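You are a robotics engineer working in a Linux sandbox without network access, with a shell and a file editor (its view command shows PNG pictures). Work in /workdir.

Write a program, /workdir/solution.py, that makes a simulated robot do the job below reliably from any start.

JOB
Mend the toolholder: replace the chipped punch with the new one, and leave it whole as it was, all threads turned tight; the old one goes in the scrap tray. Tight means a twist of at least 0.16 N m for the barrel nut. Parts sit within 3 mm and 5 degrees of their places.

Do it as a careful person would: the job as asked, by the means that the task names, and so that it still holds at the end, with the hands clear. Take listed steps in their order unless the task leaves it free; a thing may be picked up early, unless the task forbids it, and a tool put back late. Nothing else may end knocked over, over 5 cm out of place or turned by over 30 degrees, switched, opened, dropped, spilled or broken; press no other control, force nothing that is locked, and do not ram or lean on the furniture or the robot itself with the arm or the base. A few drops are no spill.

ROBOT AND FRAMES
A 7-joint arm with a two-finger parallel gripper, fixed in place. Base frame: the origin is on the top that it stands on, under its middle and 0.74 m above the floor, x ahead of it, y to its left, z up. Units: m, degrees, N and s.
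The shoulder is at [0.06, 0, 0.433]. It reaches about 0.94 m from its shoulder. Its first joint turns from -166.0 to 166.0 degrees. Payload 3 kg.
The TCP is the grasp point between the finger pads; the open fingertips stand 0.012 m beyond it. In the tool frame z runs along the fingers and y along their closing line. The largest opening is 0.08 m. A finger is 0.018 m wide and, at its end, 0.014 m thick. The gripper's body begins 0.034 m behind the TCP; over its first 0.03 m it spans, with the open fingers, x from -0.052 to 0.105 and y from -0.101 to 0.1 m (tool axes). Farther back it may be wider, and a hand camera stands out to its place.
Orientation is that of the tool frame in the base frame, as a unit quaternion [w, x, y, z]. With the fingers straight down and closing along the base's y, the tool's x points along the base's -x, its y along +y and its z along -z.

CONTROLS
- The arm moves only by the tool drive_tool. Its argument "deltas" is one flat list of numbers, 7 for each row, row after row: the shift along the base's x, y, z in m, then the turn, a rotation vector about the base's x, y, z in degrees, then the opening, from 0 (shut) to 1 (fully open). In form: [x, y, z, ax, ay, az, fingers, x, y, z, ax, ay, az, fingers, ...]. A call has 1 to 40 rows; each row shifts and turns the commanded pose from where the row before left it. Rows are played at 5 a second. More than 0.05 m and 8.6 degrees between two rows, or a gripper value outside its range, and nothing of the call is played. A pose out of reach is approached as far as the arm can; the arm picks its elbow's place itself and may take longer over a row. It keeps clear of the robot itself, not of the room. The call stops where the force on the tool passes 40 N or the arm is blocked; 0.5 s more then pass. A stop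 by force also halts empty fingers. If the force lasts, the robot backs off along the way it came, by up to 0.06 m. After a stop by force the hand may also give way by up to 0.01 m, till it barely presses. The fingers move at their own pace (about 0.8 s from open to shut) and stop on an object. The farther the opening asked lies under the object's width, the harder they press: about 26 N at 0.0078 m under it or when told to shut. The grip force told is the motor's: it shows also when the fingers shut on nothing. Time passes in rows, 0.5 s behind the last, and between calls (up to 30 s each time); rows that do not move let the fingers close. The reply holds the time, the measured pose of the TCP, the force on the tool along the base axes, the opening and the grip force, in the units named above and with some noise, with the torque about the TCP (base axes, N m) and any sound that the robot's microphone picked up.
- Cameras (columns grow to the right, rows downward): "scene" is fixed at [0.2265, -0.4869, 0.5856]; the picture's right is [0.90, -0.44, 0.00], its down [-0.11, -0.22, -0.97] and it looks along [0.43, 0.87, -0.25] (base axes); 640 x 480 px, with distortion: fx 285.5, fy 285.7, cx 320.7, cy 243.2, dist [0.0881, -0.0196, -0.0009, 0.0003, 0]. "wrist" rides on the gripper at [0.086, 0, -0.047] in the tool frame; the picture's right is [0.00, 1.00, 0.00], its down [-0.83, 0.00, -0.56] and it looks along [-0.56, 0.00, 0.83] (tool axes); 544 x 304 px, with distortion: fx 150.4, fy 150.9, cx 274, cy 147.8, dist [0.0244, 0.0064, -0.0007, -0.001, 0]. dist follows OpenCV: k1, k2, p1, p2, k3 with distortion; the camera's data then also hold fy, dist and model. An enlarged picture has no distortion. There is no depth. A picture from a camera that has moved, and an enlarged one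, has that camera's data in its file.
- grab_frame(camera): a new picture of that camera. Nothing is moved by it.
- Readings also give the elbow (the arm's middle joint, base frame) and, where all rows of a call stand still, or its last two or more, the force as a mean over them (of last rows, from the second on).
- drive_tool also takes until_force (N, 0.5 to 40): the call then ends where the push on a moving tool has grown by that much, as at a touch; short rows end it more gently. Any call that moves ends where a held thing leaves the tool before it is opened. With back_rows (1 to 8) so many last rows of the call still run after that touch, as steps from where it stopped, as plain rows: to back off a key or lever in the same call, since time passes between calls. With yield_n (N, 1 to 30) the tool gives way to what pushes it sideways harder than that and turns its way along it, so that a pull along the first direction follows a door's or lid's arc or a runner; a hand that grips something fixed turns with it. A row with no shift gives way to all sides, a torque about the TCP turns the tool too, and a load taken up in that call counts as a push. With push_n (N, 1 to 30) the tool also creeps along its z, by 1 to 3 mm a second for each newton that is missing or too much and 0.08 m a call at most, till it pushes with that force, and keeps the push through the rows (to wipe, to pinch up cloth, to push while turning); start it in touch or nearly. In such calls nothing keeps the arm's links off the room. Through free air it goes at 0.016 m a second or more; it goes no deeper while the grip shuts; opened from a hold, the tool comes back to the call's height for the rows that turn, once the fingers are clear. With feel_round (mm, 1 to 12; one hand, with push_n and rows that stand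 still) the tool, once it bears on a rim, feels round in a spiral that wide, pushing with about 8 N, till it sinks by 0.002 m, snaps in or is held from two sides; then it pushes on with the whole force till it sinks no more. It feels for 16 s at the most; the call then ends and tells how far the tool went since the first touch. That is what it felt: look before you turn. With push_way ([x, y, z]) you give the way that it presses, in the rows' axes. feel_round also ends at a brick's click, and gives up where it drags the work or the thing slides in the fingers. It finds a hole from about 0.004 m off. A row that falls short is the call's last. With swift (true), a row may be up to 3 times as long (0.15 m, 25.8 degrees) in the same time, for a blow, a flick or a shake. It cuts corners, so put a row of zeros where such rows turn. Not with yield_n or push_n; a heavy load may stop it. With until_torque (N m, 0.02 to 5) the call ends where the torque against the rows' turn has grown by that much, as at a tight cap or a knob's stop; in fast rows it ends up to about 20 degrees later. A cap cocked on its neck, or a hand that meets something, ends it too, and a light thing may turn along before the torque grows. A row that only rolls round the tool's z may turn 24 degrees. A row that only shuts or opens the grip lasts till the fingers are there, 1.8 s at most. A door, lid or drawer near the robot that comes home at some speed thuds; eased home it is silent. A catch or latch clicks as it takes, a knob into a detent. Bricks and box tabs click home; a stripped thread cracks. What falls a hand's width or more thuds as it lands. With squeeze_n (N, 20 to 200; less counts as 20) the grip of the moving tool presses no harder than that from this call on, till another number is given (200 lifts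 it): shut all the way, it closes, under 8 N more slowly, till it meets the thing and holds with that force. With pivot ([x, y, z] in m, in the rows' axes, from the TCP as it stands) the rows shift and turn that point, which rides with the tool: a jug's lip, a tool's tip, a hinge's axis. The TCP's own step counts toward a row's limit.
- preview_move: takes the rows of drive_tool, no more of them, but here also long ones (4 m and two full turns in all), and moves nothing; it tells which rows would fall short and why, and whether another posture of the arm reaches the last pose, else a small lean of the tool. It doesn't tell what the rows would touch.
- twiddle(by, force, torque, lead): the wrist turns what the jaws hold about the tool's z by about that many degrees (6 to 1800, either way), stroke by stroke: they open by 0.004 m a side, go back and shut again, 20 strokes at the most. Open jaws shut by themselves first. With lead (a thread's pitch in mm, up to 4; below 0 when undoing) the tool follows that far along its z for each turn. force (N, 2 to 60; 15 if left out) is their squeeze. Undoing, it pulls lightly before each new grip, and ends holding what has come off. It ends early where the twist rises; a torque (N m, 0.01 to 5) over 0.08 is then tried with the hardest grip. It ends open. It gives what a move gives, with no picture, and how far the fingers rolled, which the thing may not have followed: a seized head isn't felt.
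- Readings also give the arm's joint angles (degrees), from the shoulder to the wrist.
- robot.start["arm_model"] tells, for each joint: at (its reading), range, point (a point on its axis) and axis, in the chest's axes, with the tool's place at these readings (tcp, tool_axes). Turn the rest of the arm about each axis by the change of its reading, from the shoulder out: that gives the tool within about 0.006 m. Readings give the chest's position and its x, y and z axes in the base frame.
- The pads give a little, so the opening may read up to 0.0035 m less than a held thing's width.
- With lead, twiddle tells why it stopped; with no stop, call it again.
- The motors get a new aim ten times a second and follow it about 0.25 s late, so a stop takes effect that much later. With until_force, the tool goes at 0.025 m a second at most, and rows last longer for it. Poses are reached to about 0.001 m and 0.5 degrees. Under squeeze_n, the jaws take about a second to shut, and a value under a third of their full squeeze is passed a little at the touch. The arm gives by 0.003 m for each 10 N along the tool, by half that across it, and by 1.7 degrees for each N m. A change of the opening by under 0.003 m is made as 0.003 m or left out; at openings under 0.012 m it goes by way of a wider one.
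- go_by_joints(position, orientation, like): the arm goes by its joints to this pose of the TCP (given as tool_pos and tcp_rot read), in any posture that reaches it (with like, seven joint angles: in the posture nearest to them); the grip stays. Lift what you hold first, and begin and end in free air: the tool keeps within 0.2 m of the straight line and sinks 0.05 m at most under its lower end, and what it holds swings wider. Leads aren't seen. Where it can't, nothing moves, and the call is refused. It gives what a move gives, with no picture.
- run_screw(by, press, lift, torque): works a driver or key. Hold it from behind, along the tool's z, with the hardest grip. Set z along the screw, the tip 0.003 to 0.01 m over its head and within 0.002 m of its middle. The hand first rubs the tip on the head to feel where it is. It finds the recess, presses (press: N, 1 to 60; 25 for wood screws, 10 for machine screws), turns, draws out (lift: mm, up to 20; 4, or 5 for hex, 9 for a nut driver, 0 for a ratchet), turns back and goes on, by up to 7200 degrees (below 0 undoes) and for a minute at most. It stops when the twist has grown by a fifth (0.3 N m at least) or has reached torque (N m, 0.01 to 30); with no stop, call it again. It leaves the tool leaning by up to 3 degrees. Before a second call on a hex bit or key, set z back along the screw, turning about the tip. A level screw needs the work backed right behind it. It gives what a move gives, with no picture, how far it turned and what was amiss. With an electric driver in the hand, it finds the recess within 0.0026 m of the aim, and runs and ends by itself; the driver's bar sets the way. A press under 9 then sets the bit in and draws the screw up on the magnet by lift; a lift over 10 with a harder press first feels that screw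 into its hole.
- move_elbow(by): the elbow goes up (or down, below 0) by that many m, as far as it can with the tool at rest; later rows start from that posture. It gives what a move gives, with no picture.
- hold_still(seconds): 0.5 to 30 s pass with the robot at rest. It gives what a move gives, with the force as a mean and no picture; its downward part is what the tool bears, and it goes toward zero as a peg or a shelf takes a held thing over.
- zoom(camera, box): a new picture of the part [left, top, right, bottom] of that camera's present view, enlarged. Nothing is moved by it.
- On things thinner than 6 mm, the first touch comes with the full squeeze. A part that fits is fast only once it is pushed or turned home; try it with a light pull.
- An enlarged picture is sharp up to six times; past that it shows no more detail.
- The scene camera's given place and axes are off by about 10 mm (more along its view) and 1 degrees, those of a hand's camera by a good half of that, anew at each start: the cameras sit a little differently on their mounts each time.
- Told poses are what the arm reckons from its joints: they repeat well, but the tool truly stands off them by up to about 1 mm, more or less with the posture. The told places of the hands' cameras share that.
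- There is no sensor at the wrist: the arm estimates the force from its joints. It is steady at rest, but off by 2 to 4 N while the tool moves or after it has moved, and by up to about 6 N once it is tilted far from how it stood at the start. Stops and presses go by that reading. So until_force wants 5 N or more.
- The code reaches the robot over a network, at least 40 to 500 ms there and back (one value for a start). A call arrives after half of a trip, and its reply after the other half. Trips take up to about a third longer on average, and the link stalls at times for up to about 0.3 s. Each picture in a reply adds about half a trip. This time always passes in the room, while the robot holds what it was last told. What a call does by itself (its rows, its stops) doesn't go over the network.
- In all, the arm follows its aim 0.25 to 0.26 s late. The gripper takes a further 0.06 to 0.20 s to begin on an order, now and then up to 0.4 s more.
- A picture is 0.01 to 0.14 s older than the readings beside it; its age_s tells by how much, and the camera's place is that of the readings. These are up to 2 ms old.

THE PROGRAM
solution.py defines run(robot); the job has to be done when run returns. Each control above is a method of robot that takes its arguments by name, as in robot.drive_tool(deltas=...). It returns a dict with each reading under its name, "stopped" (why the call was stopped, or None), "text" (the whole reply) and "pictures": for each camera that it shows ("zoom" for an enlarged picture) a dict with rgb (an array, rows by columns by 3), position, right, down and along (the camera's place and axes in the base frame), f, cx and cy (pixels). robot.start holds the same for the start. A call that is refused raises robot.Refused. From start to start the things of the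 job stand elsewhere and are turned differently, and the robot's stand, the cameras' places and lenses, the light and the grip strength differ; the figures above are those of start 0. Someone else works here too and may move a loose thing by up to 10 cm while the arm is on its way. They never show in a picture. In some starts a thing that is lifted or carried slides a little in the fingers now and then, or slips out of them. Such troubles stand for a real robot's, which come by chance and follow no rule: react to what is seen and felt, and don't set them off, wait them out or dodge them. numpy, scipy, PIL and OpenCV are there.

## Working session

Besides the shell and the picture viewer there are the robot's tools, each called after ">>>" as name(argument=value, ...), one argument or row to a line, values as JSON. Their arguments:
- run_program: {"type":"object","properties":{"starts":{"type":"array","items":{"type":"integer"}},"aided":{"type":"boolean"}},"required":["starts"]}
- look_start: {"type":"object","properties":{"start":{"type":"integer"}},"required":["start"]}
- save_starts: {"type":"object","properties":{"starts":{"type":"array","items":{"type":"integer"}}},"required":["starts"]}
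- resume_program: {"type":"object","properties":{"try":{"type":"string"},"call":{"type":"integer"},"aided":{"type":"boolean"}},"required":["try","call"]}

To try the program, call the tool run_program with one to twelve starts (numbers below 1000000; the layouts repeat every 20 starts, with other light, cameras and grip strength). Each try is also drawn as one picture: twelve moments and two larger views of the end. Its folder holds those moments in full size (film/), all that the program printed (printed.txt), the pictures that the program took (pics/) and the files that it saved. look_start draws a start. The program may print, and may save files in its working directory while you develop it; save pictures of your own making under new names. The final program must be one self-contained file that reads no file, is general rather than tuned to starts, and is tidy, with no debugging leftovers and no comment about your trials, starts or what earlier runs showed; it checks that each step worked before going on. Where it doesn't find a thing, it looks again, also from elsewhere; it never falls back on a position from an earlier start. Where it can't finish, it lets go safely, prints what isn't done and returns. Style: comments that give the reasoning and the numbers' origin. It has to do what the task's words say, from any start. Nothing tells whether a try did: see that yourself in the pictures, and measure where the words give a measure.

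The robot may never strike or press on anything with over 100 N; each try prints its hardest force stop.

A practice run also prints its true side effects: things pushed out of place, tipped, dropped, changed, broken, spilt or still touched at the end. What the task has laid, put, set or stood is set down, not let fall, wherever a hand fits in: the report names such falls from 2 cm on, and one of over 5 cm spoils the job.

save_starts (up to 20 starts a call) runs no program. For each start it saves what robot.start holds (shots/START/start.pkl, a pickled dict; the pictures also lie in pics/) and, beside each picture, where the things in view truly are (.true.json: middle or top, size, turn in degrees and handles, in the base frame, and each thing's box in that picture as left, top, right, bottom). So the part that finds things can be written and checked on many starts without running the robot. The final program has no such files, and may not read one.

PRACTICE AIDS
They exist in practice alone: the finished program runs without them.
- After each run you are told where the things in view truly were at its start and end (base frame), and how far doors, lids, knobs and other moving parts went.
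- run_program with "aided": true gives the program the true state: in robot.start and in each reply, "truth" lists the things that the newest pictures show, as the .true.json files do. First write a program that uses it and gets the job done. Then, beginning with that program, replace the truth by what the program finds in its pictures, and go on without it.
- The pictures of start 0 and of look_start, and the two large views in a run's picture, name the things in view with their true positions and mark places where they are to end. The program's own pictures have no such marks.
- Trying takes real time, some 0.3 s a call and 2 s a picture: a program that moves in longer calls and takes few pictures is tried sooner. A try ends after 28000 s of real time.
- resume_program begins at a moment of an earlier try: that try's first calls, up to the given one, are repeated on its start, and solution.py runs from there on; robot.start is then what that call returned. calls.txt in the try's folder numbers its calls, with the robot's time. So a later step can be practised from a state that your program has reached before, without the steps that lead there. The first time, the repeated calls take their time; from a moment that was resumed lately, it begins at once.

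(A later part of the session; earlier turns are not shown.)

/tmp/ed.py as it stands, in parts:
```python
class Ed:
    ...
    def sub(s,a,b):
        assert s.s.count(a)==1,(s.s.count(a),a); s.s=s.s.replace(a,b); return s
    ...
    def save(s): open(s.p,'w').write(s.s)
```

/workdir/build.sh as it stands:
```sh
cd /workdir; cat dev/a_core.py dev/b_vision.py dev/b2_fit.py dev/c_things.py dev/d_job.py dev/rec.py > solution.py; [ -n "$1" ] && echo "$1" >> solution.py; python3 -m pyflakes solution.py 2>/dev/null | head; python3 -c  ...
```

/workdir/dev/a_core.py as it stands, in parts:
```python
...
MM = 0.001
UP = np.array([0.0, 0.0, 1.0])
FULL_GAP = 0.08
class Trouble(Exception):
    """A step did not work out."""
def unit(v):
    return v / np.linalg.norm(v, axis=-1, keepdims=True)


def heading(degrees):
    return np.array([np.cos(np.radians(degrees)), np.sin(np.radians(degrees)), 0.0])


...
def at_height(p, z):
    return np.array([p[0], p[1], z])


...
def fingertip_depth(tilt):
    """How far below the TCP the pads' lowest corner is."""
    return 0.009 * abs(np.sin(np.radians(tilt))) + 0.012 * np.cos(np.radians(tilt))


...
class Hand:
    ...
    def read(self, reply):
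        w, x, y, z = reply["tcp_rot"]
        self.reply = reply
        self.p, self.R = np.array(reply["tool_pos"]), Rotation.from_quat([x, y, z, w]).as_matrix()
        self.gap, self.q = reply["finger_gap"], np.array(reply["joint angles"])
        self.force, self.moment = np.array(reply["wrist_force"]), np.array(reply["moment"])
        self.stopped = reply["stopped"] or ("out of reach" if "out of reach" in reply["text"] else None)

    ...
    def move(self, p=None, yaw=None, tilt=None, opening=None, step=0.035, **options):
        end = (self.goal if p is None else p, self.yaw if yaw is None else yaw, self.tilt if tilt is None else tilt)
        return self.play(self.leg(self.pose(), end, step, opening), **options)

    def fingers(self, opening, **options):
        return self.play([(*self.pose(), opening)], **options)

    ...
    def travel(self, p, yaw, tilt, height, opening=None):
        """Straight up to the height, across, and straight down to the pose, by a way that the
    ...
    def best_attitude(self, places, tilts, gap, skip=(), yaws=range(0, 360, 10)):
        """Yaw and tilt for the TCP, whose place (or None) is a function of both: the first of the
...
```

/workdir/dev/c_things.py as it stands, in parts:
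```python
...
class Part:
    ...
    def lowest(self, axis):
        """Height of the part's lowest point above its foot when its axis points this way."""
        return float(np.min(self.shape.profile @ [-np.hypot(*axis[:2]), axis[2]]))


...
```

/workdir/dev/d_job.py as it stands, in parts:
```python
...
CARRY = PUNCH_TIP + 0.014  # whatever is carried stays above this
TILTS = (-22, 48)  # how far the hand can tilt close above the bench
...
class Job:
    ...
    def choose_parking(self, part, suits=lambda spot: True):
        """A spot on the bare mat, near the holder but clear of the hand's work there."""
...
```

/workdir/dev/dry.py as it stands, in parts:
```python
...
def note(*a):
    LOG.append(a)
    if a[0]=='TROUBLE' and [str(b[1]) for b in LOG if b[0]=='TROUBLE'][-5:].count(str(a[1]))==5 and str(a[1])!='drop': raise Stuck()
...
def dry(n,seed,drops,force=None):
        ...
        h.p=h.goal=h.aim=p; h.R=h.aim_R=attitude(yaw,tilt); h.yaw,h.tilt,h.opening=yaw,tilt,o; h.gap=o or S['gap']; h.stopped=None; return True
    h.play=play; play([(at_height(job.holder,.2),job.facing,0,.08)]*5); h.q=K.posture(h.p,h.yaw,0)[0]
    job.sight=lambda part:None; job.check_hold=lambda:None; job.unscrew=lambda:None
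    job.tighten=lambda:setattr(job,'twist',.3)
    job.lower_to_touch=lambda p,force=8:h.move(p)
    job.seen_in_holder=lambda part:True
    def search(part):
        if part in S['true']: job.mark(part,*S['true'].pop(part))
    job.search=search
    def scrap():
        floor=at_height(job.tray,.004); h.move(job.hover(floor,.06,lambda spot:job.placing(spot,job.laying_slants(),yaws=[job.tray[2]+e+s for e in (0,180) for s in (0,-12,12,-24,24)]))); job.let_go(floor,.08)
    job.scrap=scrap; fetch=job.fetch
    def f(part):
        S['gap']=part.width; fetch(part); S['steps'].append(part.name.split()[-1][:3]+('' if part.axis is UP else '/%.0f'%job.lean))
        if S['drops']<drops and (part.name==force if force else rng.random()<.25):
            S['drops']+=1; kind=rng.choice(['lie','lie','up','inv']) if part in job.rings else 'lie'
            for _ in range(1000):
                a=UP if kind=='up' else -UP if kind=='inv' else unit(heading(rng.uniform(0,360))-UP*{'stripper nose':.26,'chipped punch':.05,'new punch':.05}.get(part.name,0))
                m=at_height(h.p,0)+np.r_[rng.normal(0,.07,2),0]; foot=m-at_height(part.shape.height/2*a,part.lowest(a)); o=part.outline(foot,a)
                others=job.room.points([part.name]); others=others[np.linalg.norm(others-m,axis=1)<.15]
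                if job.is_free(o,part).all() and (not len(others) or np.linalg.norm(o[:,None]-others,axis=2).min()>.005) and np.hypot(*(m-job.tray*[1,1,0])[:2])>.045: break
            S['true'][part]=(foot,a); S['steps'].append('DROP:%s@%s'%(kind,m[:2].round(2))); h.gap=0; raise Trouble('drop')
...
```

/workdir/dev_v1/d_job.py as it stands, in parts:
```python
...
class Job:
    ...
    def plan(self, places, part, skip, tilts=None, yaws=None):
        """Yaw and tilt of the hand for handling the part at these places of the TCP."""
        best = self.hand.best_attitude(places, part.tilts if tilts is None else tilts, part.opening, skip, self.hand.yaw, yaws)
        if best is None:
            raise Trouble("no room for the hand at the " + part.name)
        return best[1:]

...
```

```bash
cd /workdir && sed -n 1,340p dev/d_job.py
```

```text
# ---------------------------------------------------------------- the job

SURE = 0.38  # likeness: a part in its place gives 0.5 and more, a wrong place about 0.2
CARRY = PUNCH_TIP + 0.014  # whatever is carried stays above this
TILTS = (-22, 48)  # how far the hand can tilt close above the bench
TIGHT = 0.16
PATIENCE = 45  # steps and recoveries before the job is given up; it takes 10 without a mishap


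class Job:
    def __init__(self, robot):
        self.hand = Hand(robot)
        self.eye = Eye(robot, self.hand)
        self.room = self.hand.room
        self.parts = toolholder_parts()
        self.nut, self.nose, self.spring, self.collar, self.old, self.new = self.parts
        self.rings = self.parts[:4]
        self.holder, self.parking, self.work_poses = None, {}, []
        self.held = None  # the part in the fingers,
        self.held_foot, self.lean = None, 0.0  # its foot in tool axes, the tilt that holds it upright
        self.opening = FULL_GAP  # of the fingers before they last shut
        self.scrapped, self.twist = False, None

    # ------------------------------------------------------------ finding the work

    def survey(self):
        """Finds mat, leaflet, tray, holder and new punch from above the leaflet's height."""
        hand, eye = self.hand, self.eye
        hand.move(at_height(hand.p, 0.42), opening=FULL_GAP)
        az, around = hand.kinematics.azimuth(hand.p), []
        for turn in (-55, 45, 145):
            hand.move(yaw=az + turn)
            around.append(keep("pan", eye.look()))
        grid = ground_grid(hand.p, 0.7, 0.005)
        mat = largest_patch(ndimage.binary_opening(share_of_views(around, grid, is_mat) > 0.5, iterations=3))
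        if not mat.any():
            raise Trouble("no work mat in sight")
        focus, tray = grid[mat].mean(0), find_tray(around, grid[mat].mean(0), 0.5)
        focus = focus if tray is None else (focus + at_height(tray, 0)) / 2
        az, self.wide, self.near = hand.kinematics.azimuth(focus), [], []
        for turns, back in (((70, 15, -40), 0.1), ((-10, 45, 110), 0.03), ((95, 55, 0), 0.18)):
            for turn in turns:
                hand.travel(at_height(focus, 0.35) - back * heading(az + turn), az + turn, 0, 0.35)
                self.wide.append(keep("wide", eye.look()))
                self.near.append(keep("near", eye.look_at(ground_grid(focus, 0.13, 0.13).reshape(-1, 3))))
            if (self.holder is not None or self.holder_found(focus)) and self.map_bench(self.holder) and self.new_punch_found():
                return
        raise Trouble("holder, tray or new punch not found")

    def map_bench(self, middle):
        """Leaflet, tray and mat as the survey's views show them. False if one is missing."""
        leaflet, tray = find_leaflet(self.wide, middle), find_tray(self.wide, middle, 0.4)
        if leaflet is None or tray is None:
            return False
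        self.leaflet = leaflet
        sheet = np.array([(x, 0.134 * up, 0.265 * up) for x in np.linspace(-0.21, 0.21, 29) for up in np.linspace(0, 1, 21)])
        self.room.things["leaflet"] = at_height(leaflet, 0) + sheet @ frame(UP, leaflet[2]).T
        self.mark_tray(tray)
        self.grid = ground_grid(middle, 0.55, 0.005)
        self.mat = largest_patch(ndimage.binary_opening(share_of_views(self.wide, self.grid, is_mat) > 0.5, iterations=2))
        self.off_mat = ndimage.distance_transform_edt(~self.mat) * 0.005
        strange = ndimage.binary_opening(share_of_views(self.wide, self.grid, is_bare) < 0.3, iterations=2)
        strange &= ~behind_leaflet(leaflet, self.grid, 0.03) & (np.linalg.norm(self.grid - at_height(tray, 0), axis=2) > 0.11)
        strange &= ~ndimage.binary_dilation(hull(self.mat))
        self.own_ground = ~strange & (self.off_mat < 0.2)
        # What is beside the mat and is not bare bench counts as 0.1 m high, or if white as a leaflet.
        white = ndimage.binary_opening(strange & (share_of_views(self.wide, self.grid, is_white) > 0.9), iterations=6)
        self.room.things["beyond"] = np.vstack([
            self.grid[patch & ~ndimage.binary_erosion(patch) & (self.off_mat < 0.2)][::3] + z * UP
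            for patch, heights in ((strange, (0.02, 0.06, 0.1)), (white, (0.14, 0.18, 0.22, 0.26))) for z in heights])
        return True

    def holder_found(self, focus):
        """Finds the holder, looks at it closely and calibrates the camera on it."""
        hand, eye = self.hand, self.eye
        if not self.map_bench(focus):
            return False
        allowed = (self.off_mat < 0.06) & ~behind_leaflet(self.leaflet, self.grid, 0.03)
        for guess in holder_candidates(self.near, self.grid, allowed)[:2]:
            place, views = at_height(guess, 0), []
            self.facing = hand.kinematics.azimuth(place) + 45
            for turn, height in ((0, 0.20), (-75, 0.14), (0, 0.14), (75, 0.14)):
                hand.travel(place + height * UP, self.facing + turn, 0, height)
                views.append(keep("cal", eye.look_at(rod_points(place, UP, 0.04, 0.1))))
            holder, eye.mount = calibrate(views, guess)
            matches = [edge_match(v, WHOLE_HOLDER, *flat(holder)[:2], 0.7)[0] for v in views]
            note("holder", holder, eye.mount, matches)
            if min(matches) > 0.3:
                eye.doubt, self.plate, self.holder = 0.002, holder, at_height(holder, 0)
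                self.room.things["plate"] = np.vstack([box_points(holder, 0.104, 0.058, [0.009])] + [
                    rod_points(self.holder + side * 0.038 * heading(holder[2]) + 0.016 * UP, UP, 0.007, 0) for side in (-1, 1)])
                self.room.things["boss"] = rod_points(self.holder, UP, 0.021, 0.039)
                for part in self.parts[:5]:
                    self.mark(part, self.holder + part.seat * UP)
                return True
            eye.mount = np.zeros(6)
        return False

    def new_punch_found(self):
        grid = ground_grid(self.holder, 0.35, 0.003, BLOCK_FLOOR)
        allowed = ~behind_leaflet(self.leaflet, grid, 0.02) & (np.linalg.norm(grid - self.holder, axis=2) > 0.05)
        for foot in standing_candidates(self.wide + self.near, self.new, grid, allowed)[:1]:
            self.mark(self.new, foot)
            self.mark_block(self.wide + self.near)
            return True
        return False

    def mark_tray(self, tray):
        self.tray = tray
        self.room.things["tray"] = box_points(tray, 0.14, 0.085, [0.008, 0.018, 0.028], hollow=True)
        note("tray", tray)

    def mark_block(self, views):
        self.block = block = block_of(views, self.new.foot)
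        self.room.things["block"] = np.vstack([box_points(block, 0.11, 0.056, [0.01], hollow=True), box_points(block, 0.11, 0.056, [0.02])])
        note("block", block)

    def mark(self, part, foot, axis=UP):
        part.foot, part.axis = foot, axis
        self.room.things[part.name] = part.outline(foot, axis)

    def in_holder(self, part):
        return part is not self.held and np.hypot(*(part.foot - self.holder)[:2]) < 0.012 and part.foot[2] > 0.025

    def seated(self, part):
        return np.array_equal(part.foot, self.holder + part.seat * UP) and part.axis is UP

    def in_tray(self, part):
        ends = part.foot + np.outer([0, part.shape.height], part.axis) - at_height(self.tray, 0)
        return bool(np.all(np.abs(ends @ frame(UP, self.tray[2])) < [0.07, 0.0425, 0.028]))

    def stack(self):
        """Names of what stands on the holder's axis: the fingers are meant to be near these."""
        return ["boss"] + [part.name for part in self.parts if self.in_holder(part)]

    def choose_parking(self, part, suits=lambda spot: True):
        """A spot on the bare mat, near the holder but clear of the hand's work there."""
        hand, tried = self.hand, []
        self.parking.pop(part, None)
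        spots = self.grid[::2, ::2][ndimage.binary_erosion(self.mat, iterations=8)[::2, ::2]]
        cost = np.linalg.norm(spots - self.holder, axis=1)
        for thing in (self.tray, self.new.foot):
            cost += 2 * np.maximum(0.2 - np.linalg.norm(spots - at_height(thing, 0), axis=1), 0)
        for spot in spots[np.argsort(cost)]:
            alone = Room(hand.kinematics)
            alone.things[part.name] = part.outline(spot, UP)
            if (all(np.linalg.norm(spot - other) > 0.065 for other in self.parking.values())
                    and all(np.linalg.norm(spot - other) > 0.035 for other in tried)
                    and np.linalg.norm(self.room.points([part.name]) - spot, axis=1).min() > 0.04
                    and min(alone.clearance(p, R, FULL_GAP / 2) for p, R in self.work_poses) > 0.0135):
                p = spot + part.grip * UP
                best = hand.best_attitude(lambda *_: p, part.tilts, part.opening, [part.name], range(0, 360, 20))
                if best and best[0] > 0.012:
                    if suits(spot):
                        self.parking[part] = spot
                        self.work_poses.append((p, attitude(*best[1:])))
                        note("parking", part.name, spot, best)
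                        return
                    tried.append(spot)
        raise Trouble("no room on the mat for the " + part.name)

    def plan_parking(self):
        """The last part off is the first on again, so each only has to keep out of the hand's
        way for those that come off after it."""
        for part in (self.old, self.collar, self.spring, self.nose, self.nut):
            p = part.foot + part.grip * UP
            best = self.hand.best_attitude(lambda *_: p, part.tilts, part.opening, self.stack())
            if not best:
                raise Trouble("no room for the hand at the " + part.name)
            self.work_poses.append((p, attitude(*best[1:])))
            if part is not self.old:
                self.choose_parking(part)

    # ------------------------------------------------------------ looking for parts

    def sight(self, part):
        """Looks closely where a loose part is thought to be, and measures its place."""
        axes = frame(part.axis)
        view = keep(part.name + " at", self.eye.look_at(part.outline(part.foot, part.axis), 0.008))
        spots = ground_grid(part.foot, 0.008, 0.5 * MM, part.foot[2]).reshape(-1, 3)
        guess = spots[np.argmax(edge_match(view, part.shape, spots, axes, 2.0))]
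        foot = fit_edges([(view, part.shape, lambda x: (x, axes, None))], guess, [2 * MM, 2 * MM, 0.5 * MM])
        like = likeness(view, part, foot, part.axis)
        note("sight", part.name, foot, "moved", (foot - part.foot) * 1000, "like %.2f" % like)
        if like < SURE:
            raise Trouble("the %s is not where it was" % part.name)
        self.mark(part, at_height(foot, part.foot[2]), part.axis)

    def close_views(self, part, foot, axis, border, sectors):
        """Enlarged pictures of a part from above the punch's height, one from each sector of yaws
        (from the arm's azimuth) that has room for the hand."""
        p = at_height(foot + part.shape.height / 2 * axis, PUNCH_TIP + 0.03)
        az = int(self.hand.kinematics.azimuth(p))
        for low, high in sectors:
            best = self.hand.best_attitude(lambda *_: p, [0, -20], part.opening, yaws=range(az + low, az + high, 10))
            if best:
                self.carry(p, *best[1:], part.opening)
                yield keep(part.name + " close", self.eye.look_at(part.outline(foot, axis), border))

    def seen_in_holder(self, part):
        """Looks, if need be from several sides, whether the part is on the holder's axis, and how high."""
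        seat = self.holder + part.seat * UP
        for view in self.close_views(part, seat, UP, 0.008, [(-90, 180), (-50, 20), (80, 150)]):
            guesses = [seat + z * MM * UP for z in (0, -2, 2, 4, 6, 9, 13, 17)]
            foot = best_fit(view, part.shape, upright, guesses, [MM / 2, MM / 2, MM], seat)
            note("fitted", part.name, (foot - seat) * 1000, "like %.2f" % likeness(view, part, foot, UP))
            if likeness(view, part, foot, UP) > SURE:
                self.mark(part, seat if np.linalg.norm(foot - seat) < 2.5 * MM else foot)
                return True
        return False

    def overview(self, middle, half):
        """Pictures of a square of the bench from three sides and from above the leaflet's height.
        There the hand points down with ease between 0.42 and 0.62 m from the shoulder."""
        hand, views, shoulder = self.hand, [], self.hand.kinematics.shoulder
        az, reach = hand.kinematics.azimuth(middle), np.hypot(*(middle - shoulder)[:2])
        p = at_height(shoulder + np.clip(reach, 0.42, 0.62) * heading(az), 0.3 + 0.06 * bool(self.held))
        for turn in (110, 45, -20) if reach > 0.36 else (170, 125, 80):
            hand.travel(p - 0.04 * heading(az + turn), az + turn, 0, p[2], None if self.held else FULL_GAP)
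            views.append(keep("overview", self.eye.look_at(ground_grid(middle, half, half).reshape(-1, 3))))
        return views

    def is_free(self, points, part):
        """Which points the part could take up: over this job's share of the bench, outside the
        known things, and not where a picture on the leaflet might be taken for it."""
        index = np.clip(np.rint((points - self.grid[0, 0])[..., :2] / 0.005).astype(int), 0, len(self.grid) - 1)
        free = self.own_ground[index[..., 0], index[..., 1]] & (points[..., 2] > -0.002) & ~behind_leaflet(self.leaflet, points, 0.005)
        for place, half in ((self.plate, [0.051, 0.028, 0.011]), (self.block, [0.055, 0.028, 0.022])):
            free &= np.any(np.abs((points - at_height(place, 0)) @ frame(UP, place[2])) > half, -1)
        others = [(other.foot, other.axis, other.width / 2 - MM, other.shape.height) for other in self.parts if other is not part]
        for foot, axis, radius, length in others + [(self.holder, UP, 0.016, 0.039)]:
            local = (points - foot) @ frame(axis)
            free &= (np.hypot(local[..., 0], local[..., 1]) > radius) | (local[..., 2] < 0) | (local[..., 2] > length)
        return free

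    def plausible(self, part, foot, axis):
        """Whether the part can be there: in free space, and not sunk into bench or holder."""
        middle, low = foot + part.shape.height / 2 * axis, foot[2] + part.lowest(axis)
        floor = part.seat if np.hypot(*(middle - self.holder)[:2]) < 0.015 else 0.0
        return low > floor - 0.005 and self.is_free(middle + part.body(axis), part).mean() > 0.75

    def examine(self, part, foot, axis):
        """Measures a likely place of the part from two sides. Returns (foot, axis, likeness)."""
        views = list(itertools.islice(self.close_views(part, foot, axis, 0.012, [(-50, 20), (80, 150), (20, 80), (150, 190)]), 2))
        # Spring and collar are alike at both ends; the others may be taken the wrong way round.
        ends = [(foot, axis), (foot + part.shape.height * axis, -axis)]
        guesses = [max(ends, key=lambda pose: pose[1][2])] if part.shape.bore else ends
        guesses += [(at_height(foot, -part.lowest(axis)), axis) for foot, axis in guesses if foot[2] + part.lowest(axis) < 0.008]
        fits = [fit_pose(views, part, *guess, reaches) for guess in guesses for reaches in ((16, 10, 6, 4, 3, 2), (8, 5, 3, 2)) if views]
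        fit = max((fit for fit in fits if self.plausible(part, *fit[:2])), key=lambda fit: fit[2], default=(foot, axis, 0.0))
        note("examined", part.name, *fit)
        return fit

    def mark_found(self, part, foot, axis, views):
        """Notes a measured pose; one that is nearly that of resting on the mat or in the block is taken for it."""
        if part is self.new and axis[2] > 0.98 and abs(foot[2] - BLOCK_FLOOR) < 3 * MM:
            self.mark(part, at_height(foot, BLOCK_FLOOR))
            self.mark_block(views)
        elif foot[2] + part.lowest(axis) < 2.5 * MM:
            axis = UP if axis[2] > 0.99 else axis
            self.mark(part, at_height(foot, -part.lowest(axis)), axis)
        else:
            self.mark(part, foot, axis)

    def search(self, part):
        """Finds a part that fell or was moved: in the holder, near its last place, or anywhere."""
        self.room.things.pop(part.name, None)
        if np.hypot(*(part.foot - self.holder)[:2]) < 0.05 and self.seen_in_holder(part):
            return
        tiles = ground_grid(part.foot, 0.36, 0.18).reshape(-1, 3)
        for middle in tiles[np.argsort(np.linalg.norm(tiles - part.foot, axis=1), kind="stable")]:
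            if self.is_free(ground_grid(middle, 0.09, 0.01, 0.04), part).mean() < 0.05:
                continue
            views, fits = self.overview(middle, 0.11), []
            note("searching", part.name, repr([float(v) for v in middle.round(4)]))
            poses = fallen_candidates(views, part, ground_grid(middle, 0.132, 0.003), lambda p: self.is_free(p, part), self.holder)
            for foot, axis in [pose for pose in poses if self.plausible(part, *pose)][:3]:
                fits.append(self.examine(part, foot, axis))
                if fits[-1][2] > 0.6:
                    break
            foot, axis, like = max(fits, key=lambda fit: fit[2], default=(None, None, 0.0))
            if like > SURE:
                return self.mark_found(part, foot, axis, views)
        raise Trouble("the %s is not to be seen" % part.name)

    # ------------------------------------------------------------ taking up

    def held_axis(self, lean=None):
        """The held part's axis in tool axes."""
        return attitude(0, self.lean if lean is None else lean)[2]

    def carry(self, p, yaw, tilt, opening=None):
        """Travels so high that fingertips and held part pass over the punch's tip."""
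        below = 0.016
        if self.held:
            points, tilts = self.held.outline(self.held_foot, self.held_axis()), (0, tilt, self.hand.tilt)
            below = max(below, *(-(points @ attitude(0, t)[2]).min() for t in np.linspace(min(tilts), max(tilts), 7)))
        self.hand.travel(p, yaw, tilt, CARRY + below, opening)

    def grip_options(self, part):
        """Ways to grip the part as it lies, the best first: opening, distance from its foot,
        tilts and yaws. The pads close level, so across the axis of a part that lies."""
        any_yaw, openings = range(0, 360, 10), (part.opening, part.width + 0.008)
        along, across = ([bearing(part.axis) + turn + end + skew for end in (0, 180) for skew in (0, -10, 10, -20, 20)] for turn in (0, 90))
        if self.in_holder(part) and part.axis[2] > 0.9:
            # What hangs askew on the holder is squared by the pads.
            return itertools.product([part.opening + part.grip * np.hypot(*part.axis[:2])], [part.grip], [part.tilts],
                                     [across] * bool(part.axis[2] < 0.998) + [any_yaw])
        if part.axis[2] > 0.95:
            return itertools.product(openings, [part.grip], [part.tilts, [20, 0, -15]], [any_yaw])
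        # The nut is so heavy that it would swivel in the pads unless taken near its middle.
        grips = [0.033 if part is self.nut else part.shape.height - part.grip if part.axis[2] < -0.7 else part.grip]
        grips += [0.035, 0.02, 0.07] if part not in self.rings else [part.shape.height / 2] * (part is not self.nose)
        return itertools.product(openings, grips, [TILTS[::-1], [35, -12], [20, 0]], [any_yaw if part.axis[2] < -0.95 else along])

    def grip(self, part):
        """Goes down round the part and shuts the fingers on it."""
        hand, on_holder = self.hand, self.in_holder(part)
        options, top = self.grip_options(part), max(part.outline(part.foot, part.axis)[:, 2].max(), PUNCH_TIP * on_holder)
        if on_holder and part.axis[2] > 0.9:
            self.mark(part, at_height(self.holder, part.foot[2]))

        def place(tilt):
            p = part.foot + along * part.axis
            return at_height(p, max(p[2], part.foot[2] + part.lowest(part.axis) + fingertip_depth(tilt) + 1.5 * MM))

        def places(yaw, tilt):
            # A fallen part is taken with a tilt that lets the hand turn it towards upright.
            helps = abs(lean_of(part.axis, yaw, tilt)) < abs(lean_of(part.axis, yaw, 0)) + 1
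            return place(tilt) if helps or part.axis[2] > 0.95 else None

        plans = []
        for opening, along, tilts, yaws in options:
            best = hand.best_attitude(places, tilts, opening, self.stack() if on_holder else [part.name], yaws)
            plans += [(*best, opening, along)] if best else []
            if best and best[0] > 0.006:
                break
        if not plans:
```

```bash
cd /workdir && sed -n 340,700p dev/d_job.py; cat /tmp/d.py; cat /tmp/ed.py; cat /tmp/lg.sh
```

```text
        if not plans:
            raise Trouble("no room for the hand at the " + part.name)
        _, yaw, tilt, self.opening, along = max(plans)
        note("plan grip", part.name, max(plans), len(plans))
        self.carry(at_height(place(tilt), top + 0.032), yaw, tilt, self.opening)
        if not on_holder:
            self.sight(part)
        hand.move(at_height(place(tilt), top + 0.018))
        if hand.move(place(tilt), step=0.005, until_force=10) or hand.p[2] < place(tilt)[2] + 2 * MM:
            hand.fingers(0.0, free=False)
        note("gripped", part.name, hand.gap, hand.reply["grip_force"], (hand.p - place(tilt)) * 1000, hand.stopped)
        if np.min(np.abs(hand.gap + MM - part.widths)) > 3 * MM or hand.opening:
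            hand.failures.append((place(tilt), yaw))
            raise Trouble("the fingers do not get round the " + part.name)
        # The pads square the part to their closing line.
        self.held, self.lean = part, lean_of(part.axis, yaw, tilt)
        self.held_foot = (part.foot + along * part.axis - hand.p) @ hand.R - along * self.held_axis()
        self.room.things.pop(part.name, None)

    def fetch(self, part):
        """Grips a part and draws it straight up, off the holder or off its place."""
        hand, on_holder = self.hand, self.in_holder(part)
        self.grip(part)
        if on_holder and part is self.nut and part.foot[2] < part.seat + THREAD_RISE + 2.5 * MM:
            self.unscrew()
        rise = CARRY - self.foot_height() if on_holder and part in self.rings else 0.03
        if not hand.move(hand.goal + rise * UP, step=0.01, free=False):
            self.held = None
            raise Trouble("the %s does not come free" % part.name)
        self.check_hold()

    def check_hold(self):
        """Measures anew how the part sits in the fingers, since it may slide."""
        hand, part = self.hand, self.held
        if hand.gap < 4 * MM:
            raise Trouble("the %s slipped out of the fingers" % part.name)

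        def place(x):
            return hand.p + hand.R @ x[:3], frame(hand.R @ self.held_axis(x[3]), hand.yaw + 90), None

        guess = np.r_[self.held_foot, self.lean]
        view = keep(part.name + " held", self.eye.look_at(part.outline(place(guess)[0], place(guess)[1][:, 2]), 0.007))
        ray = unit(self.held_foot + 0.7 * part.shape.height * self.held_axis() - self.eye.seat_p)
        across = np.cross(ray, [0, 1, 0])
        guesses = [guess + np.r_[(d * ray + a * across) * MM, 0] for d in (0, -2, 2, 5, 8) for a in (0, -1.5, 1.5, -3, 3)]
        x = best_fit(view, part.shape, place, guesses, [MM, MM, MM, 0.5], guess)
        like = likeness(view, part, place(x)[0], place(x)[1][:, 2])
        note("held", part.name, "foot", x[:3] * 1000, "lean", x[3], "change", (x - guess) * [1000, 1000, 1000, 1], "like %.2f" % like, "gap", hand.gap)
        if like > SURE:
            self.held_foot, self.lean = x[:3], float(x[3])

    def foot_height(self):
        return (self.hand.p + self.hand.R @ self.held_foot)[2]

    # ------------------------------------------------------------ putting down

    def resting(self, spot, yaw, tilt):
        """Place of the TCP at which the held part, its middle over the spot, just bears at its height."""
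        R, part = attitude(yaw, tilt), self.held
        axis = R @ self.held_axis()
        return spot - at_height(part.shape.height / 2 * axis, part.lowest(axis)) - R @ self.held_foot

    def placing(self, spot, slants, skip=(), yaws=range(0, 360, 10), suits=lambda axis: True):
        """The hand's best attitude for putting the held part on a spot, slanted by one of these angles."""
        def places(yaw, tilt):
            p = self.resting(spot, yaw, tilt)
            return p if p[2] - fingertip_depth(tilt) > spot[2] - MM and suits(attitude(yaw, tilt) @ self.held_axis()) else None

        return self.hand.best_attitude(places, [self.lean + slant for slant in slants], self.held.opening, skip, yaws)

    def hover(self, spot, gap, placing):
        """Brings the held part `gap` above a spot, in the attitude that `placing` gives for it, and
        measures it there once more. Returns the place of the TCP that would put it down."""
        hand, part = self.hand, self.held
        for _ in range(4):
            best = placing(spot)
            note("plan", part.name, best)
            if not best:
                raise Trouble("no room for the hand to put down the " + part.name)
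            _, yaw, tilt = best
            slant = tilt - self.lean
            self.carry(self.resting(spot, yaw, tilt) + gap * UP, yaw, tilt)
            self.check_hold()
            p = self.resting(spot, yaw, self.lean + slant)
            if abs(self.lean + slant - tilt) < 5 and np.linalg.norm(p + gap * UP - hand.goal) < 0.006:
                hand.move(p + gap * UP, yaw, self.lean + slant)
                return p
        raise Trouble("the %s keeps sliding in the fingers" % part.name)

    def lower_to_touch(self, p, force=8):
        """Lowers the TCP to about p, where the held part should bear. True if it does so there.
        The pads hold about 15 N along the part, and the force reading errs by up to 4 N."""
        hand = self.hand
        if hand.move(p + 0.003 * UP, step=0.004, until_force=force, free=False):
            hand.move(p - 0.005 * UP, step=MM, until_force=5, free=False)
        note("touch", self.held.name, (hand.p - p) * 1000, hand.stopped, hand.force)
        return hand.p[2] < p[2] + 2.5 * MM

    def let_go(self, spot, clear):
        """Opens, and lifts the fingertips above the height `clear`. The part is then expected at
        the spot: upright if it was nearly so, else on its side."""
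        hand, part = self.hand, self.held
        axis = hand.R @ self.held_axis()
        hand.fingers(part.opening, free=False)
        self.held = None
        if part.stands(axis):
            self.mark(part, spot)
        else:
            axis = unit(at_height(axis, 0))
            self.mark(part, spot - at_height(part.shape.height / 2 * axis, part.lowest(axis)), axis)
        hand.move(at_height(hand.goal, max(clear + 0.032, hand.goal[2])), step=0.02)

    def laying_slants(self):
        """Slants that bring the held punch nearly level, head down, with a tilt that the hand can take."""
        return [side * slant for slant in (78, 72, 84, 66, 60, 92) for side in (-1, 1) if -32 < self.lean + side * slant < TILTS[1] + 2]

    def placing_on_mat(self, spot):
        """Upright if the hand can tilt that far. If not, a ring is turned as far as can be and a
        punch is laid down, such that the hand can take it again with a tilt that turns it further."""
        hand, part = self.hand, self.held

        @functools.cache
        def can_be_taken(way):
            plans = (hand.best_attitude(lambda *_: spot + max(part.width / 2, 0.015) * UP, [tilt], part.opening + 0.02, yaws=[yaw])
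                     for tilt, yaw in zip(TILTS, (way + 180, way)))
            return any(best and best[0] > 0.006 for best in plans)

        if part in self.rings:
            beyond = np.clip(self.lean, *TILTS) - self.lean
            slants = [slant for slant in np.linspace(0, beyond, int(np.ceil(abs(beyond) / 6)) + 1) if -40 < self.lean + slant < 66]
        else:
            slants = [0] * (abs(self.lean) < 50) + self.laying_slants()
        return self.placing(spot, slants, suits=lambda axis: part.stands(axis) or can_be_taken(round(bearing(axis), -1)))

    def park(self):
        """Puts the held part down on its spot on the mat."""
        hand, part = self.hand, self.held
        if part not in self.parking or not self.placing_on_mat(self.parking[part]):
            self.choose_parking(part, self.placing_on_mat)
        spot = self.parking[part]
        # From above the tray's height the way down is felt, in case something was put there.
        p = self.hover(spot, 0.032, self.placing_on_mat)
        if not self.lower_to_touch(p):
            hand.move(hand.goal + 0.02 * UP, free=False)
            self.mat &= np.linalg.norm(self.grid - self.parking.pop(part), axis=2) > 0.05
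            raise Trouble("something is in the way on the mat")
        self.let_go(spot, part.shape.height)
        self.sight(part)

    def scrap(self):
        """Lays the chipped punch in the tray, looking first whether that still stands as it did."""
        hand, eye = self.hand, self.eye
        for _ in range(3):
            floor = at_height(self.tray, 0.004)
            yaws = [self.tray[2] + end + skew for end in (0, 180) for skew in (0, -12, 12, -24, 24)]
            p = self.hover(floor, 0.06, lambda spot: self.placing(spot, self.laying_slants(), yaws=yaws))
            tray = find_tray([keep("tray", eye.look())], self.tray, 0.22)
            stays = tray is not None and np.hypot(*(tray - self.tray)[:2]) + MM * abs(wrap(2 * (tray - self.tray)[2])) / 2 < 0.012
            if not stays:
                tray = find_tray(self.overview(floor, 0.2), self.tray, 0.3)
            if tray is not None:
                self.mark_tray(tray)
            if stays and hand.move(p + 0.03 * UP) and self.lower_to_touch(p):
                self.let_go(floor, 0.08)
                view = keep("chipped punch scrapped", eye.look_at(self.old.outline(self.old.foot, self.old.axis), 0.015))
                foot, axis, like = fit_pose([view], self.old, self.old.foot, self.old.axis, (14, 9, 6, 4, 3, 2))
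                note("scrapped", foot, axis, like)
                self.mark(self.old, foot, axis)
                if like > SURE and self.in_tray(self.old):
                    return
                break
        raise Trouble("the chipped punch is not seen to lie in the tray")

    def put_on(self, seat):
        """Lowers the held part into the holder until its foot bears at this height."""
        hand, part = self.hand, self.held
        entry = self.collar.seat if part is self.new else PUNCH_TIP
        for shift in [(0, 0), (0, 0), (1, 0), (-1, 0), (0, 1), (0, -1)]:
            spot = self.holder + np.r_[1.2 * MM * np.array(shift), seat]
            p = self.hover(spot, entry - seat + 0.01, lambda spot: self.placing(spot, [0], self.stack()))
            if self.lower_to_touch(p):
                return
            # A chamfer pushes the hand aside, towards the fit: it is pressed on from there.
            if any(self.lower_to_touch(at_height(hand.p, p[2]), 6) for _ in range(2 * (part is self.new))):
                return
            hand.move(hand.goal + (entry + 0.01 - self.foot_height()) * UP, step=0.008, free=False)
        raise Trouble("the %s does not go on" % part.name)

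    def fit(self):
        """Puts the held part in its place in the holder and looks whether it is there."""
        part = self.held
        # A ring goes over the punch only if it stood square and the palm keeps clear of the tip.
        if part in self.rings and (part.foot[2] != 0 or part.axis is not UP or abs(self.lean - part.tilts[0]) > 5):
            raise Trouble("the %s has to be gripped anew" % part.name)
        self.put_on(part.seat + THREAD_RISE * (part is self.nut))
        if part is self.nut:
            self.tighten()
        self.let_go(self.holder + part.seat * UP, PUNCH_TIP)
        if not (self.seen_in_holder(part) and self.seated(part)):
            raise Trouble("the %s is not in its place" % part.name)

    # ------------------------------------------------------------ the thread

    def turn_nut(self, yaw, opening=0.0, step=22.6, **options):
        """Turns the hand about the nut's axis; while it grips, it follows the thread. Returns how far."""
        hand = self.hand
        first, z = hand.yaw, hand.goal[2]

        def place(y):
            return at_height(self.holder - attitude(y) @ self.held_foot, z + PITCH * (y - first) / 360 * (not opening))

        yaws = np.linspace(first, yaw, int(abs(yaw - first) / step) + 2)[1:]
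        if not hand.play([(place(y), y, 0.0, opening) for y in yaws], free=bool(opening), **options):
            hand.goal = place(hand.yaw)
        return abs(hand.yaw - first)

    def regrip_nut(self, yaw, **options):
        hand = self.hand
        self.held_foot = at_height((0, 0), self.held_foot[2])
        hand.fingers(self.nut.width + 0.011, free=False)
        self.turn_nut(yaw, hand.opening)
        hand.fingers(0.0, free=False, **options)
        if abs(hand.gap - self.nut.width) > 3 * MM:
            self.held = None
            raise Trouble("the nut is not between the fingers")

    def unscrew(self):
        """Half turns to the left; once the thread should be run out, a light pull tells."""
        hand, turned = self.hand, (self.nut.foot[2] - self.nut.seat) / PITCH * 360
        self.twist = None
        for _ in range(14):
            self.regrip_nut(self.facing - 90)
            turned += self.turn_nut(self.facing + 90)
            note("unscrew", turned, hand.moment[2], hand.force, hand.stopped)
            if turned > THREAD_TURN + 90:
                p = hand.goal
                if hand.move(p + 0.006 * UP, step=0.002, until_force=8, free=False):
                    return
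                hand.move(p, free=False)
        self.held = None
        raise Trouble("the barrel nut does not come off")

    def tighten(self):
        """Half turns to the right till the twist stands clearly above TIGHT. With a squeeze of
        30 N the pads slip at about twice that, which keeps the thread from harm."""
        hand, turned = self.hand, 0.0
        while turned < 1.7 * THREAD_TURN:
            if hand.yaw < self.facing - 50 or hand.opening:
                self.regrip_nut(self.facing + 90, squeeze_n=30)
            near_end = turned > THREAD_TURN - 200
            turned += self.turn_nut(self.facing - (70 if near_end else 90), step=12 if near_end else 22.6, until_torque=0.3)
            note("tighten", turned, hand.moment[2], hand.force, hand.stopped)
            if near_end and (hand.stopped or turned > THREAD_TURN):
                # After a stop the wrist takes about 12 degrees to wind up again. The reading errs
                # by 0.1 N m, but steadily at rest, so its drop as the fingers open is the twist.
                turned += self.turn_nut(hand.yaw - 36, step=3)
                loaded = hand.moment[2]
                hand.fingers(self.nut.width + 0.011, free=False, squeeze_n=200)
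                note("twist", loaded, hand.moment[2], loaded - hand.moment[2])
                if loaded - hand.moment[2] > TIGHT + 0.06:
                    self.twist = loaded - hand.moment[2]
                    return
        self.held = None
        raise Trouble("the barrel nut does not come tight")

    # ------------------------------------------------------------ the whole

    def still_to_do(self):
        """The steps that are left, as (part, how to put it), judged from where the parts are."""
        steps = []
        self.scrapped = self.scrapped or self.in_tray(self.old)
        if not self.scrapped:
            steps = [(ring, self.park) for ring in self.rings
                     if ring not in self.parking or np.linalg.norm(ring.foot - self.parking[ring]) > 0.02]
            steps.append((self.old, self.scrap))
        return steps + [(part, self.fit) for part in [self.new] + self.rings[::-1]
                        if not self.scrapped or not self.seated(part) or part is self.nut and self.twist is None]

    def still_held(self):
        """Whether a part is in the fingers. One that has slipped out is expected under the hand."""
        hand = self.hand
        if self.held and (hand.gap < 4 * MM or "left the tool" in (hand.stopped or "")):
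            self.held.foot, self.held = hand.p + hand.R @ self.held_foot, None
        return self.held is not None

    def recover(self, part):
        """After a mishap: sets down what is held or finds what is lost, and looks whether what
        is uppermost in the holder still stands."""
        hand = self.hand
        if self.still_held():
            self.park()
        else:
            hand.fingers(max(self.opening, hand.opening), free=False, squeeze_n=200)
            self.search(part)
        for uppermost in [other for other in self.parts if self.in_holder(other)][:1]:
            if uppermost is not part:
                self.search(uppermost)

    def mend(self):
        self.survey()
        self.plan_parking()
        troubled = None
        for _ in range(PATIENCE):
            try:
                if troubled:
                    self.recover(troubled)
                else:
                    troubled, put = self.still_to_do()[0]
                    self.fetch(troubled)
                    put()
                troubled = None
                if not self.still_to_do():
                    return
            except (Trouble, self.hand.robot.Refused) as trouble:
                note("TROUBLE", trouble)
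        raise Trouble("too many mishaps")

    def retire(self):
        """Sets down what may still be held, and takes the hand up and away."""
        hand = self.hand
        with contextlib.suppress(Trouble):
            if self.still_held():
                self.park()
        if self.still_held():
            hand.move(at_height(hand.goal, 0.01), step=0.004, until_force=8, free=False)
        hand.fingers(max(hand.opening, min(hand.gap + 0.016, FULL_GAP)), free=False)
        hand.move(at_height(hand.goal, max(hand.goal[2], 0.25)))


def run(robot):
    job = Job(robot)
    try:
        job.mend()
        print("Done: punch replaced, barrel nut tightened with about %.2f N m." % job.twist)
    except Exception as trouble:
        note("GIVEN UP", trouble)
        steps = job.still_to_do() if job.parking else []
        print("Not done (%s). Left to do: %s." % (trouble, ", ".join(
            "%s the %s" % (put.__name__, part.name) for part, put in steps) or "everything"))
    with contextlib.suppress(Trouble, robot.Refused):
        job.retire()
__name__='x'
exec(open('/workdir/dev/dry.py').read())
def f(a):
    job,r=dry(*a,3); part=job.still_to_do()[0][0]; o=part.outline(part.foot,part.axis)
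    d={k:round(1000*np.linalg.norm(o[:,None]-v,axis=2).min()) for k,v in job.room.things.items() if k!=part.name}
    loc=(part.foot-at_height(job.leaflet,0))@frame(UP,job.leaflet[2])
    h=job.hand; m=part.foot+part.shape.height/2*part.axis
    b=h.best_attitude(lambda y,t:at_height(m,max(m[2],fingertip_depth(t)+.0015)),[0,20,-12,35,48,-22],min(.08,np.hypot(2*part.shape.radius,part.shape.height)+.008),[part.name])
    return a,part.name,{k:v for k,v in d.items() if v<60},loc.round(3),'axis rel leaflet %.0f'%wrap(bearing(part.axis)-job.leaflet[2]),b and np.round(b,3), b and round(wrap(b[1]-bearing(part.axis)))
from multiprocessing import Pool
with Pool(2) as P:
    for r in P.imap(f,[(2,1),(3,1),(11,1),(13,1),(17,1),(19,1),(4,2),(12,2),(13,2),(19,2)]): print(*r)
class Ed:
    def __init__(s,p): s.p='/workdir/dev/'+p; s.s=open(s.p).read()
    def sub(s,a,b):
        assert s.s.count(a)==1,(s.s.count(a),a); s.s=s.s.replace(a,b); return s
    def between(s,a,b,new):
        assert s.s.count(a)==1,(s.s.count(a),a); i=s.s.index(a); j=s.s.index(b,i); s.s=s.s[:i]+new+s.s[j:]; return s
    def save(s): open(s.p,'w').write(s.s)
# lg.sh run lo hi
awk -v lo=$2 -v hi=$3 '{ if ($1 ~ /^[0-9]+$/) n=$1; if (n>=lo && n<=hi) print }' /workdir/runs/$1/log.txt | grep -v "preview refuses\| fallen \|  truth\|MOVED.*leaflet" | cut -c1-${4:-190}
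```

```bash
cd /workdir && sed -i "s|^def f(a):|__name__='__main__'\ndef f(a):|" /tmp/d.py && time python3 /tmp/d.py
```

```text
(2, 1) barrel nut {'leaflet': 8} [-0.276  0.022  0.021] axis rel leaflet 9 [  0.004 210.     20.   ] 162
(3, 1) punch collar {'plate': 26, 'boss': 34, 'leaflet': 50, 'stripper nose': 14, 'new punch': 48} [ 0.103 -0.064  0.015] axis rel leaflet 1 [0.007 0.    0.   ] -51
(11, 1) punch collar {'leaflet': 14, 'stripper nose': 25} [-0.124 -0.026  0.015] axis rel leaflet 177 [  0.006 -30.     35.   ] 112
(13, 1) new punch {'block': 9} [ 0.231 -0.163  0.009] axis rel leaflet -150 None None
(17, 1) punch collar {'leaflet': 19} [-0.176 -0.029  0.015] axis rel leaflet -19 [  0.016 -40.     35.   ] -74
(19, 1) stripper nose {'leaflet': 15} [-0.042 -0.033  0.015] axis rel leaflet 131 [  0.002 150.    -12.   ] -17
(4, 2) new punch {'block': 55} [ 0.272 -0.271  0.009] axis rel leaflet 114 None None
(12, 2) punch collar {'plate': 40, 'boss': 51, 'tray': 7} [-0.016 -0.097  0.   ] axis rel leaflet -45 None None
(13, 2) punch collar {'tray': 8} [-0.06  -0.339  0.   ] axis rel leaflet -48 None None
(19, 2) barrel nut {'plate': 16, 'boss': 50, 'punch collar': 59} [-0.159 -0.168  0.021] axis rel leaflet 86 [  0.016  50.    -12.   ] -73
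real	2m3.374s
user	3m54.591s
sys	0m1.460s
```

```bash
cd /workdir && cat > /tmp/e1.py <<'EOF'
exec(open('/tmp/ed.py').read())
e=Ed('d_job.py')
e.sub('''        if not plans:
            raise Trouble("no room for the hand at the " + part.name)
        _, yaw, tilt, self.opening, along''','''        if not plans:
            if not on_holder:
                self.pull_out(part)
            raise Trouble("no room for the hand at the " + part.name)
        _, yaw, tilt, self.opening, along''')
e.sub('''    def grip(self, part):
''','''    def pull_out(self, part):
        """Pinches a part that cannot be gripped properly where it lies, any way round, and puts
        it down in the open. It has to be looked for there."""
        hand, middle = self.hand, part.foot + part.shape.height / 2 * part.axis
        sizes = (2 * part.shape.radius, part.shape.height, np.hypot(2 * part.shape.radius, part.shape.height))

        def place(spot, tilt):
            return at_height(spot, max(spot[2], fingertip_depth(tilt) + 1.5 * MM))

        plans = [(hand.best_attitude(lambda _, tilt: place(middle, tilt), [0, 20, -12, 35, *TILTS], opening), opening)
                 for opening in {min(size + 0.014, FULL_GAP) for size in sizes}]
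        here, self.opening = max((plan for plan in plans if plan[0]), default=(None, self.opening))
        if here:
            self.choose_parking(part)
            spot = self.parking[part] + min(sizes) / 2 * UP
            there = hand.best_attitude(lambda _, tilt: place(spot, tilt), here[2:], self.opening)
            note("pull out", part.name, here, there, self.opening)
            for p, (_, yaw, tilt), before, after in ((middle, here, self.opening, 0.0), (spot, there, 0.0, self.opening)) if there else ():
                hand.travel(place(p, tilt) + 0.05 * UP, yaw, tilt, CARRY + 0.05, before)
                hand.move(place(p, tilt), step=0.005, until_force=8)
                hand.fingers(after, free=False)
                part.foot = p

    def grip(self, part):
''')
e.save()
e=Ed('dry.py')
e.sub("kind=rng.choice(['lie','lie','up','inv']) if part in job.rings else 'lie'","kind=rng.choice(['lie','lie','up','inv']) if part in job.rings else 'lie'; kind='up' if kind=='inv' and part.shape.bore else kind")
e.sub("    job.search=search\n","""    job.search=search; po=job.pull_out
    def pull(part):
        f0=part.foot; po(part)
        if part.foot is not f0:
            a=part.axis if abs(part.axis[2])>.9 else unit(heading(rng.uniform(0,360))+UP*part.axis[2]); S['true'][part]=(at_height(part.foot,0)-at_height(part.shape.height/2*a,part.lowest(a)),a); S['steps'].append('PULL')
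    job.pull_out=pull
""")
e.save()
EOF
python3 /tmp/e1.py && sh build.sh && (time python3 dev/dry.py 3 "[1,2]" "range(20)") > /tmp/dry.txt 2>&1; cut -c1-330 /tmp/dry.txt | grep -v " ok .*| {'drop" | grep "FAIL\|PULL\|real\|Trace\|Error"
```

```text
 3/1 ok 22s minroom -3 | nut DROP:up@[0.08 0.56] nut nos spr col pun pun col DROP:lie@[0.13 0.64] PULL col/-90 DROP:up@[0.16 0.38] col spr nos nut | {'for the hand at the punch collar': 1}
11/1 ok 22s minroom 2 | nut nos spr DROP:up@[0.29 0.55] spr col pun pun col DROP:lie@[0.03 0.39] col/-55 DROP:lie@[0.03 0.5 ] PULL col/68 col spr nos nut | {'ch collar has to be gripped anew': 1, 'for the hand at the punch collar': 1}
13/1 FAIL 31s minroom 11 | nut nos DROP:inv@[0.19 0.47] nos/-132 DROP:up@[0.1  0.37] nos spr col pun pun DROP:lie@[0.44 0.8 ] | {'om for the hand at the new punch': 5}
15/1 FAIL 35s minroom 12 | nut nos spr col DROP:up@[0.03 0.5 ] col pun pun DROP:lie@[0.23 0.88] | {'om for the hand at the new punch': 5}
17/1 ok 26s minroom -3 | nut nos spr col pun DROP:lie@[0.31 0.55] pun/-93 pun/-42 pun col DROP:up@[0.03 0.55] col DROP:lie@[0.04 0.58] PULL col/68 col spr nos nut | {'ch collar has to be gripped anew': 1, 'nd to put down the chipped punch': 1, 'for the hand at the punch collar': 1}
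19/1 ok 26s minroom -4 | nut DROP:lie@[0.24 0.54] nut/-90 nut/68 nos DROP:lie@[0.13 0.68] PULL spr DROP:lie@[0.28 0.63] spr/90 col pun pun col spr nos/-57 nos nut | {'or the hand at the stripper nose': 1, 'pper nose has to be gripped anew': 1}
 4/2 FAIL 50s minroom 7 | nut nos spr col pun pun DROP:lie@[0.48 0.74] | {'om for the hand at the new punch': 5}
11/2 FAIL 45s minroom -5 | nut nos spr col DROP:lie@[0.27 0.57] col/-70 pun pun DROP:lie@[0.34 0.73] pun/-73 DROP:lie@[0.47 0.89] | {'om for the hand at the new punch': 5}
12/2 FAIL 37s minroom 1 | nut DROP:lie@[0.19 0.45] nut/-90 nut/-42 nos spr DROP:lie@[0.19 0.4 ] spr/-55 col DROP:up@[0.17 0.63] | {'for the hand at the punch collar': 5}
13/2 FAIL 28s minroom 13 | nut nos spr DROP:up@[0.18 0.54] spr DROP:up@[0.08 0.54] spr col DROP:up@[0.39 0.51] | {'for the hand at the punch collar': 5}
18/2 ok 19s minroom 0 | nut nos DROP:lie@[0.08 0.58] nos/-105 spr col pun pun col DROP:up@[0.07 0.57] col spr nos/68 DROP:up@[-0.12  0.46] PULL nos nut | {'or the hand at the stripper nose': 1}
19/2 ok 17s minroom 8 | nut DROP:lie@[0.11 0.53] PULL nut/-55 nos spr col pun pun col spr nos nut | {'m for the hand at the barrel nut': 1}
real	7m13.389s
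```

```bash
cd /workdir && sh build.sh "DROP=0.15; PATIENCE=70; MAXDROP=4"
```

```text
(no output)
```

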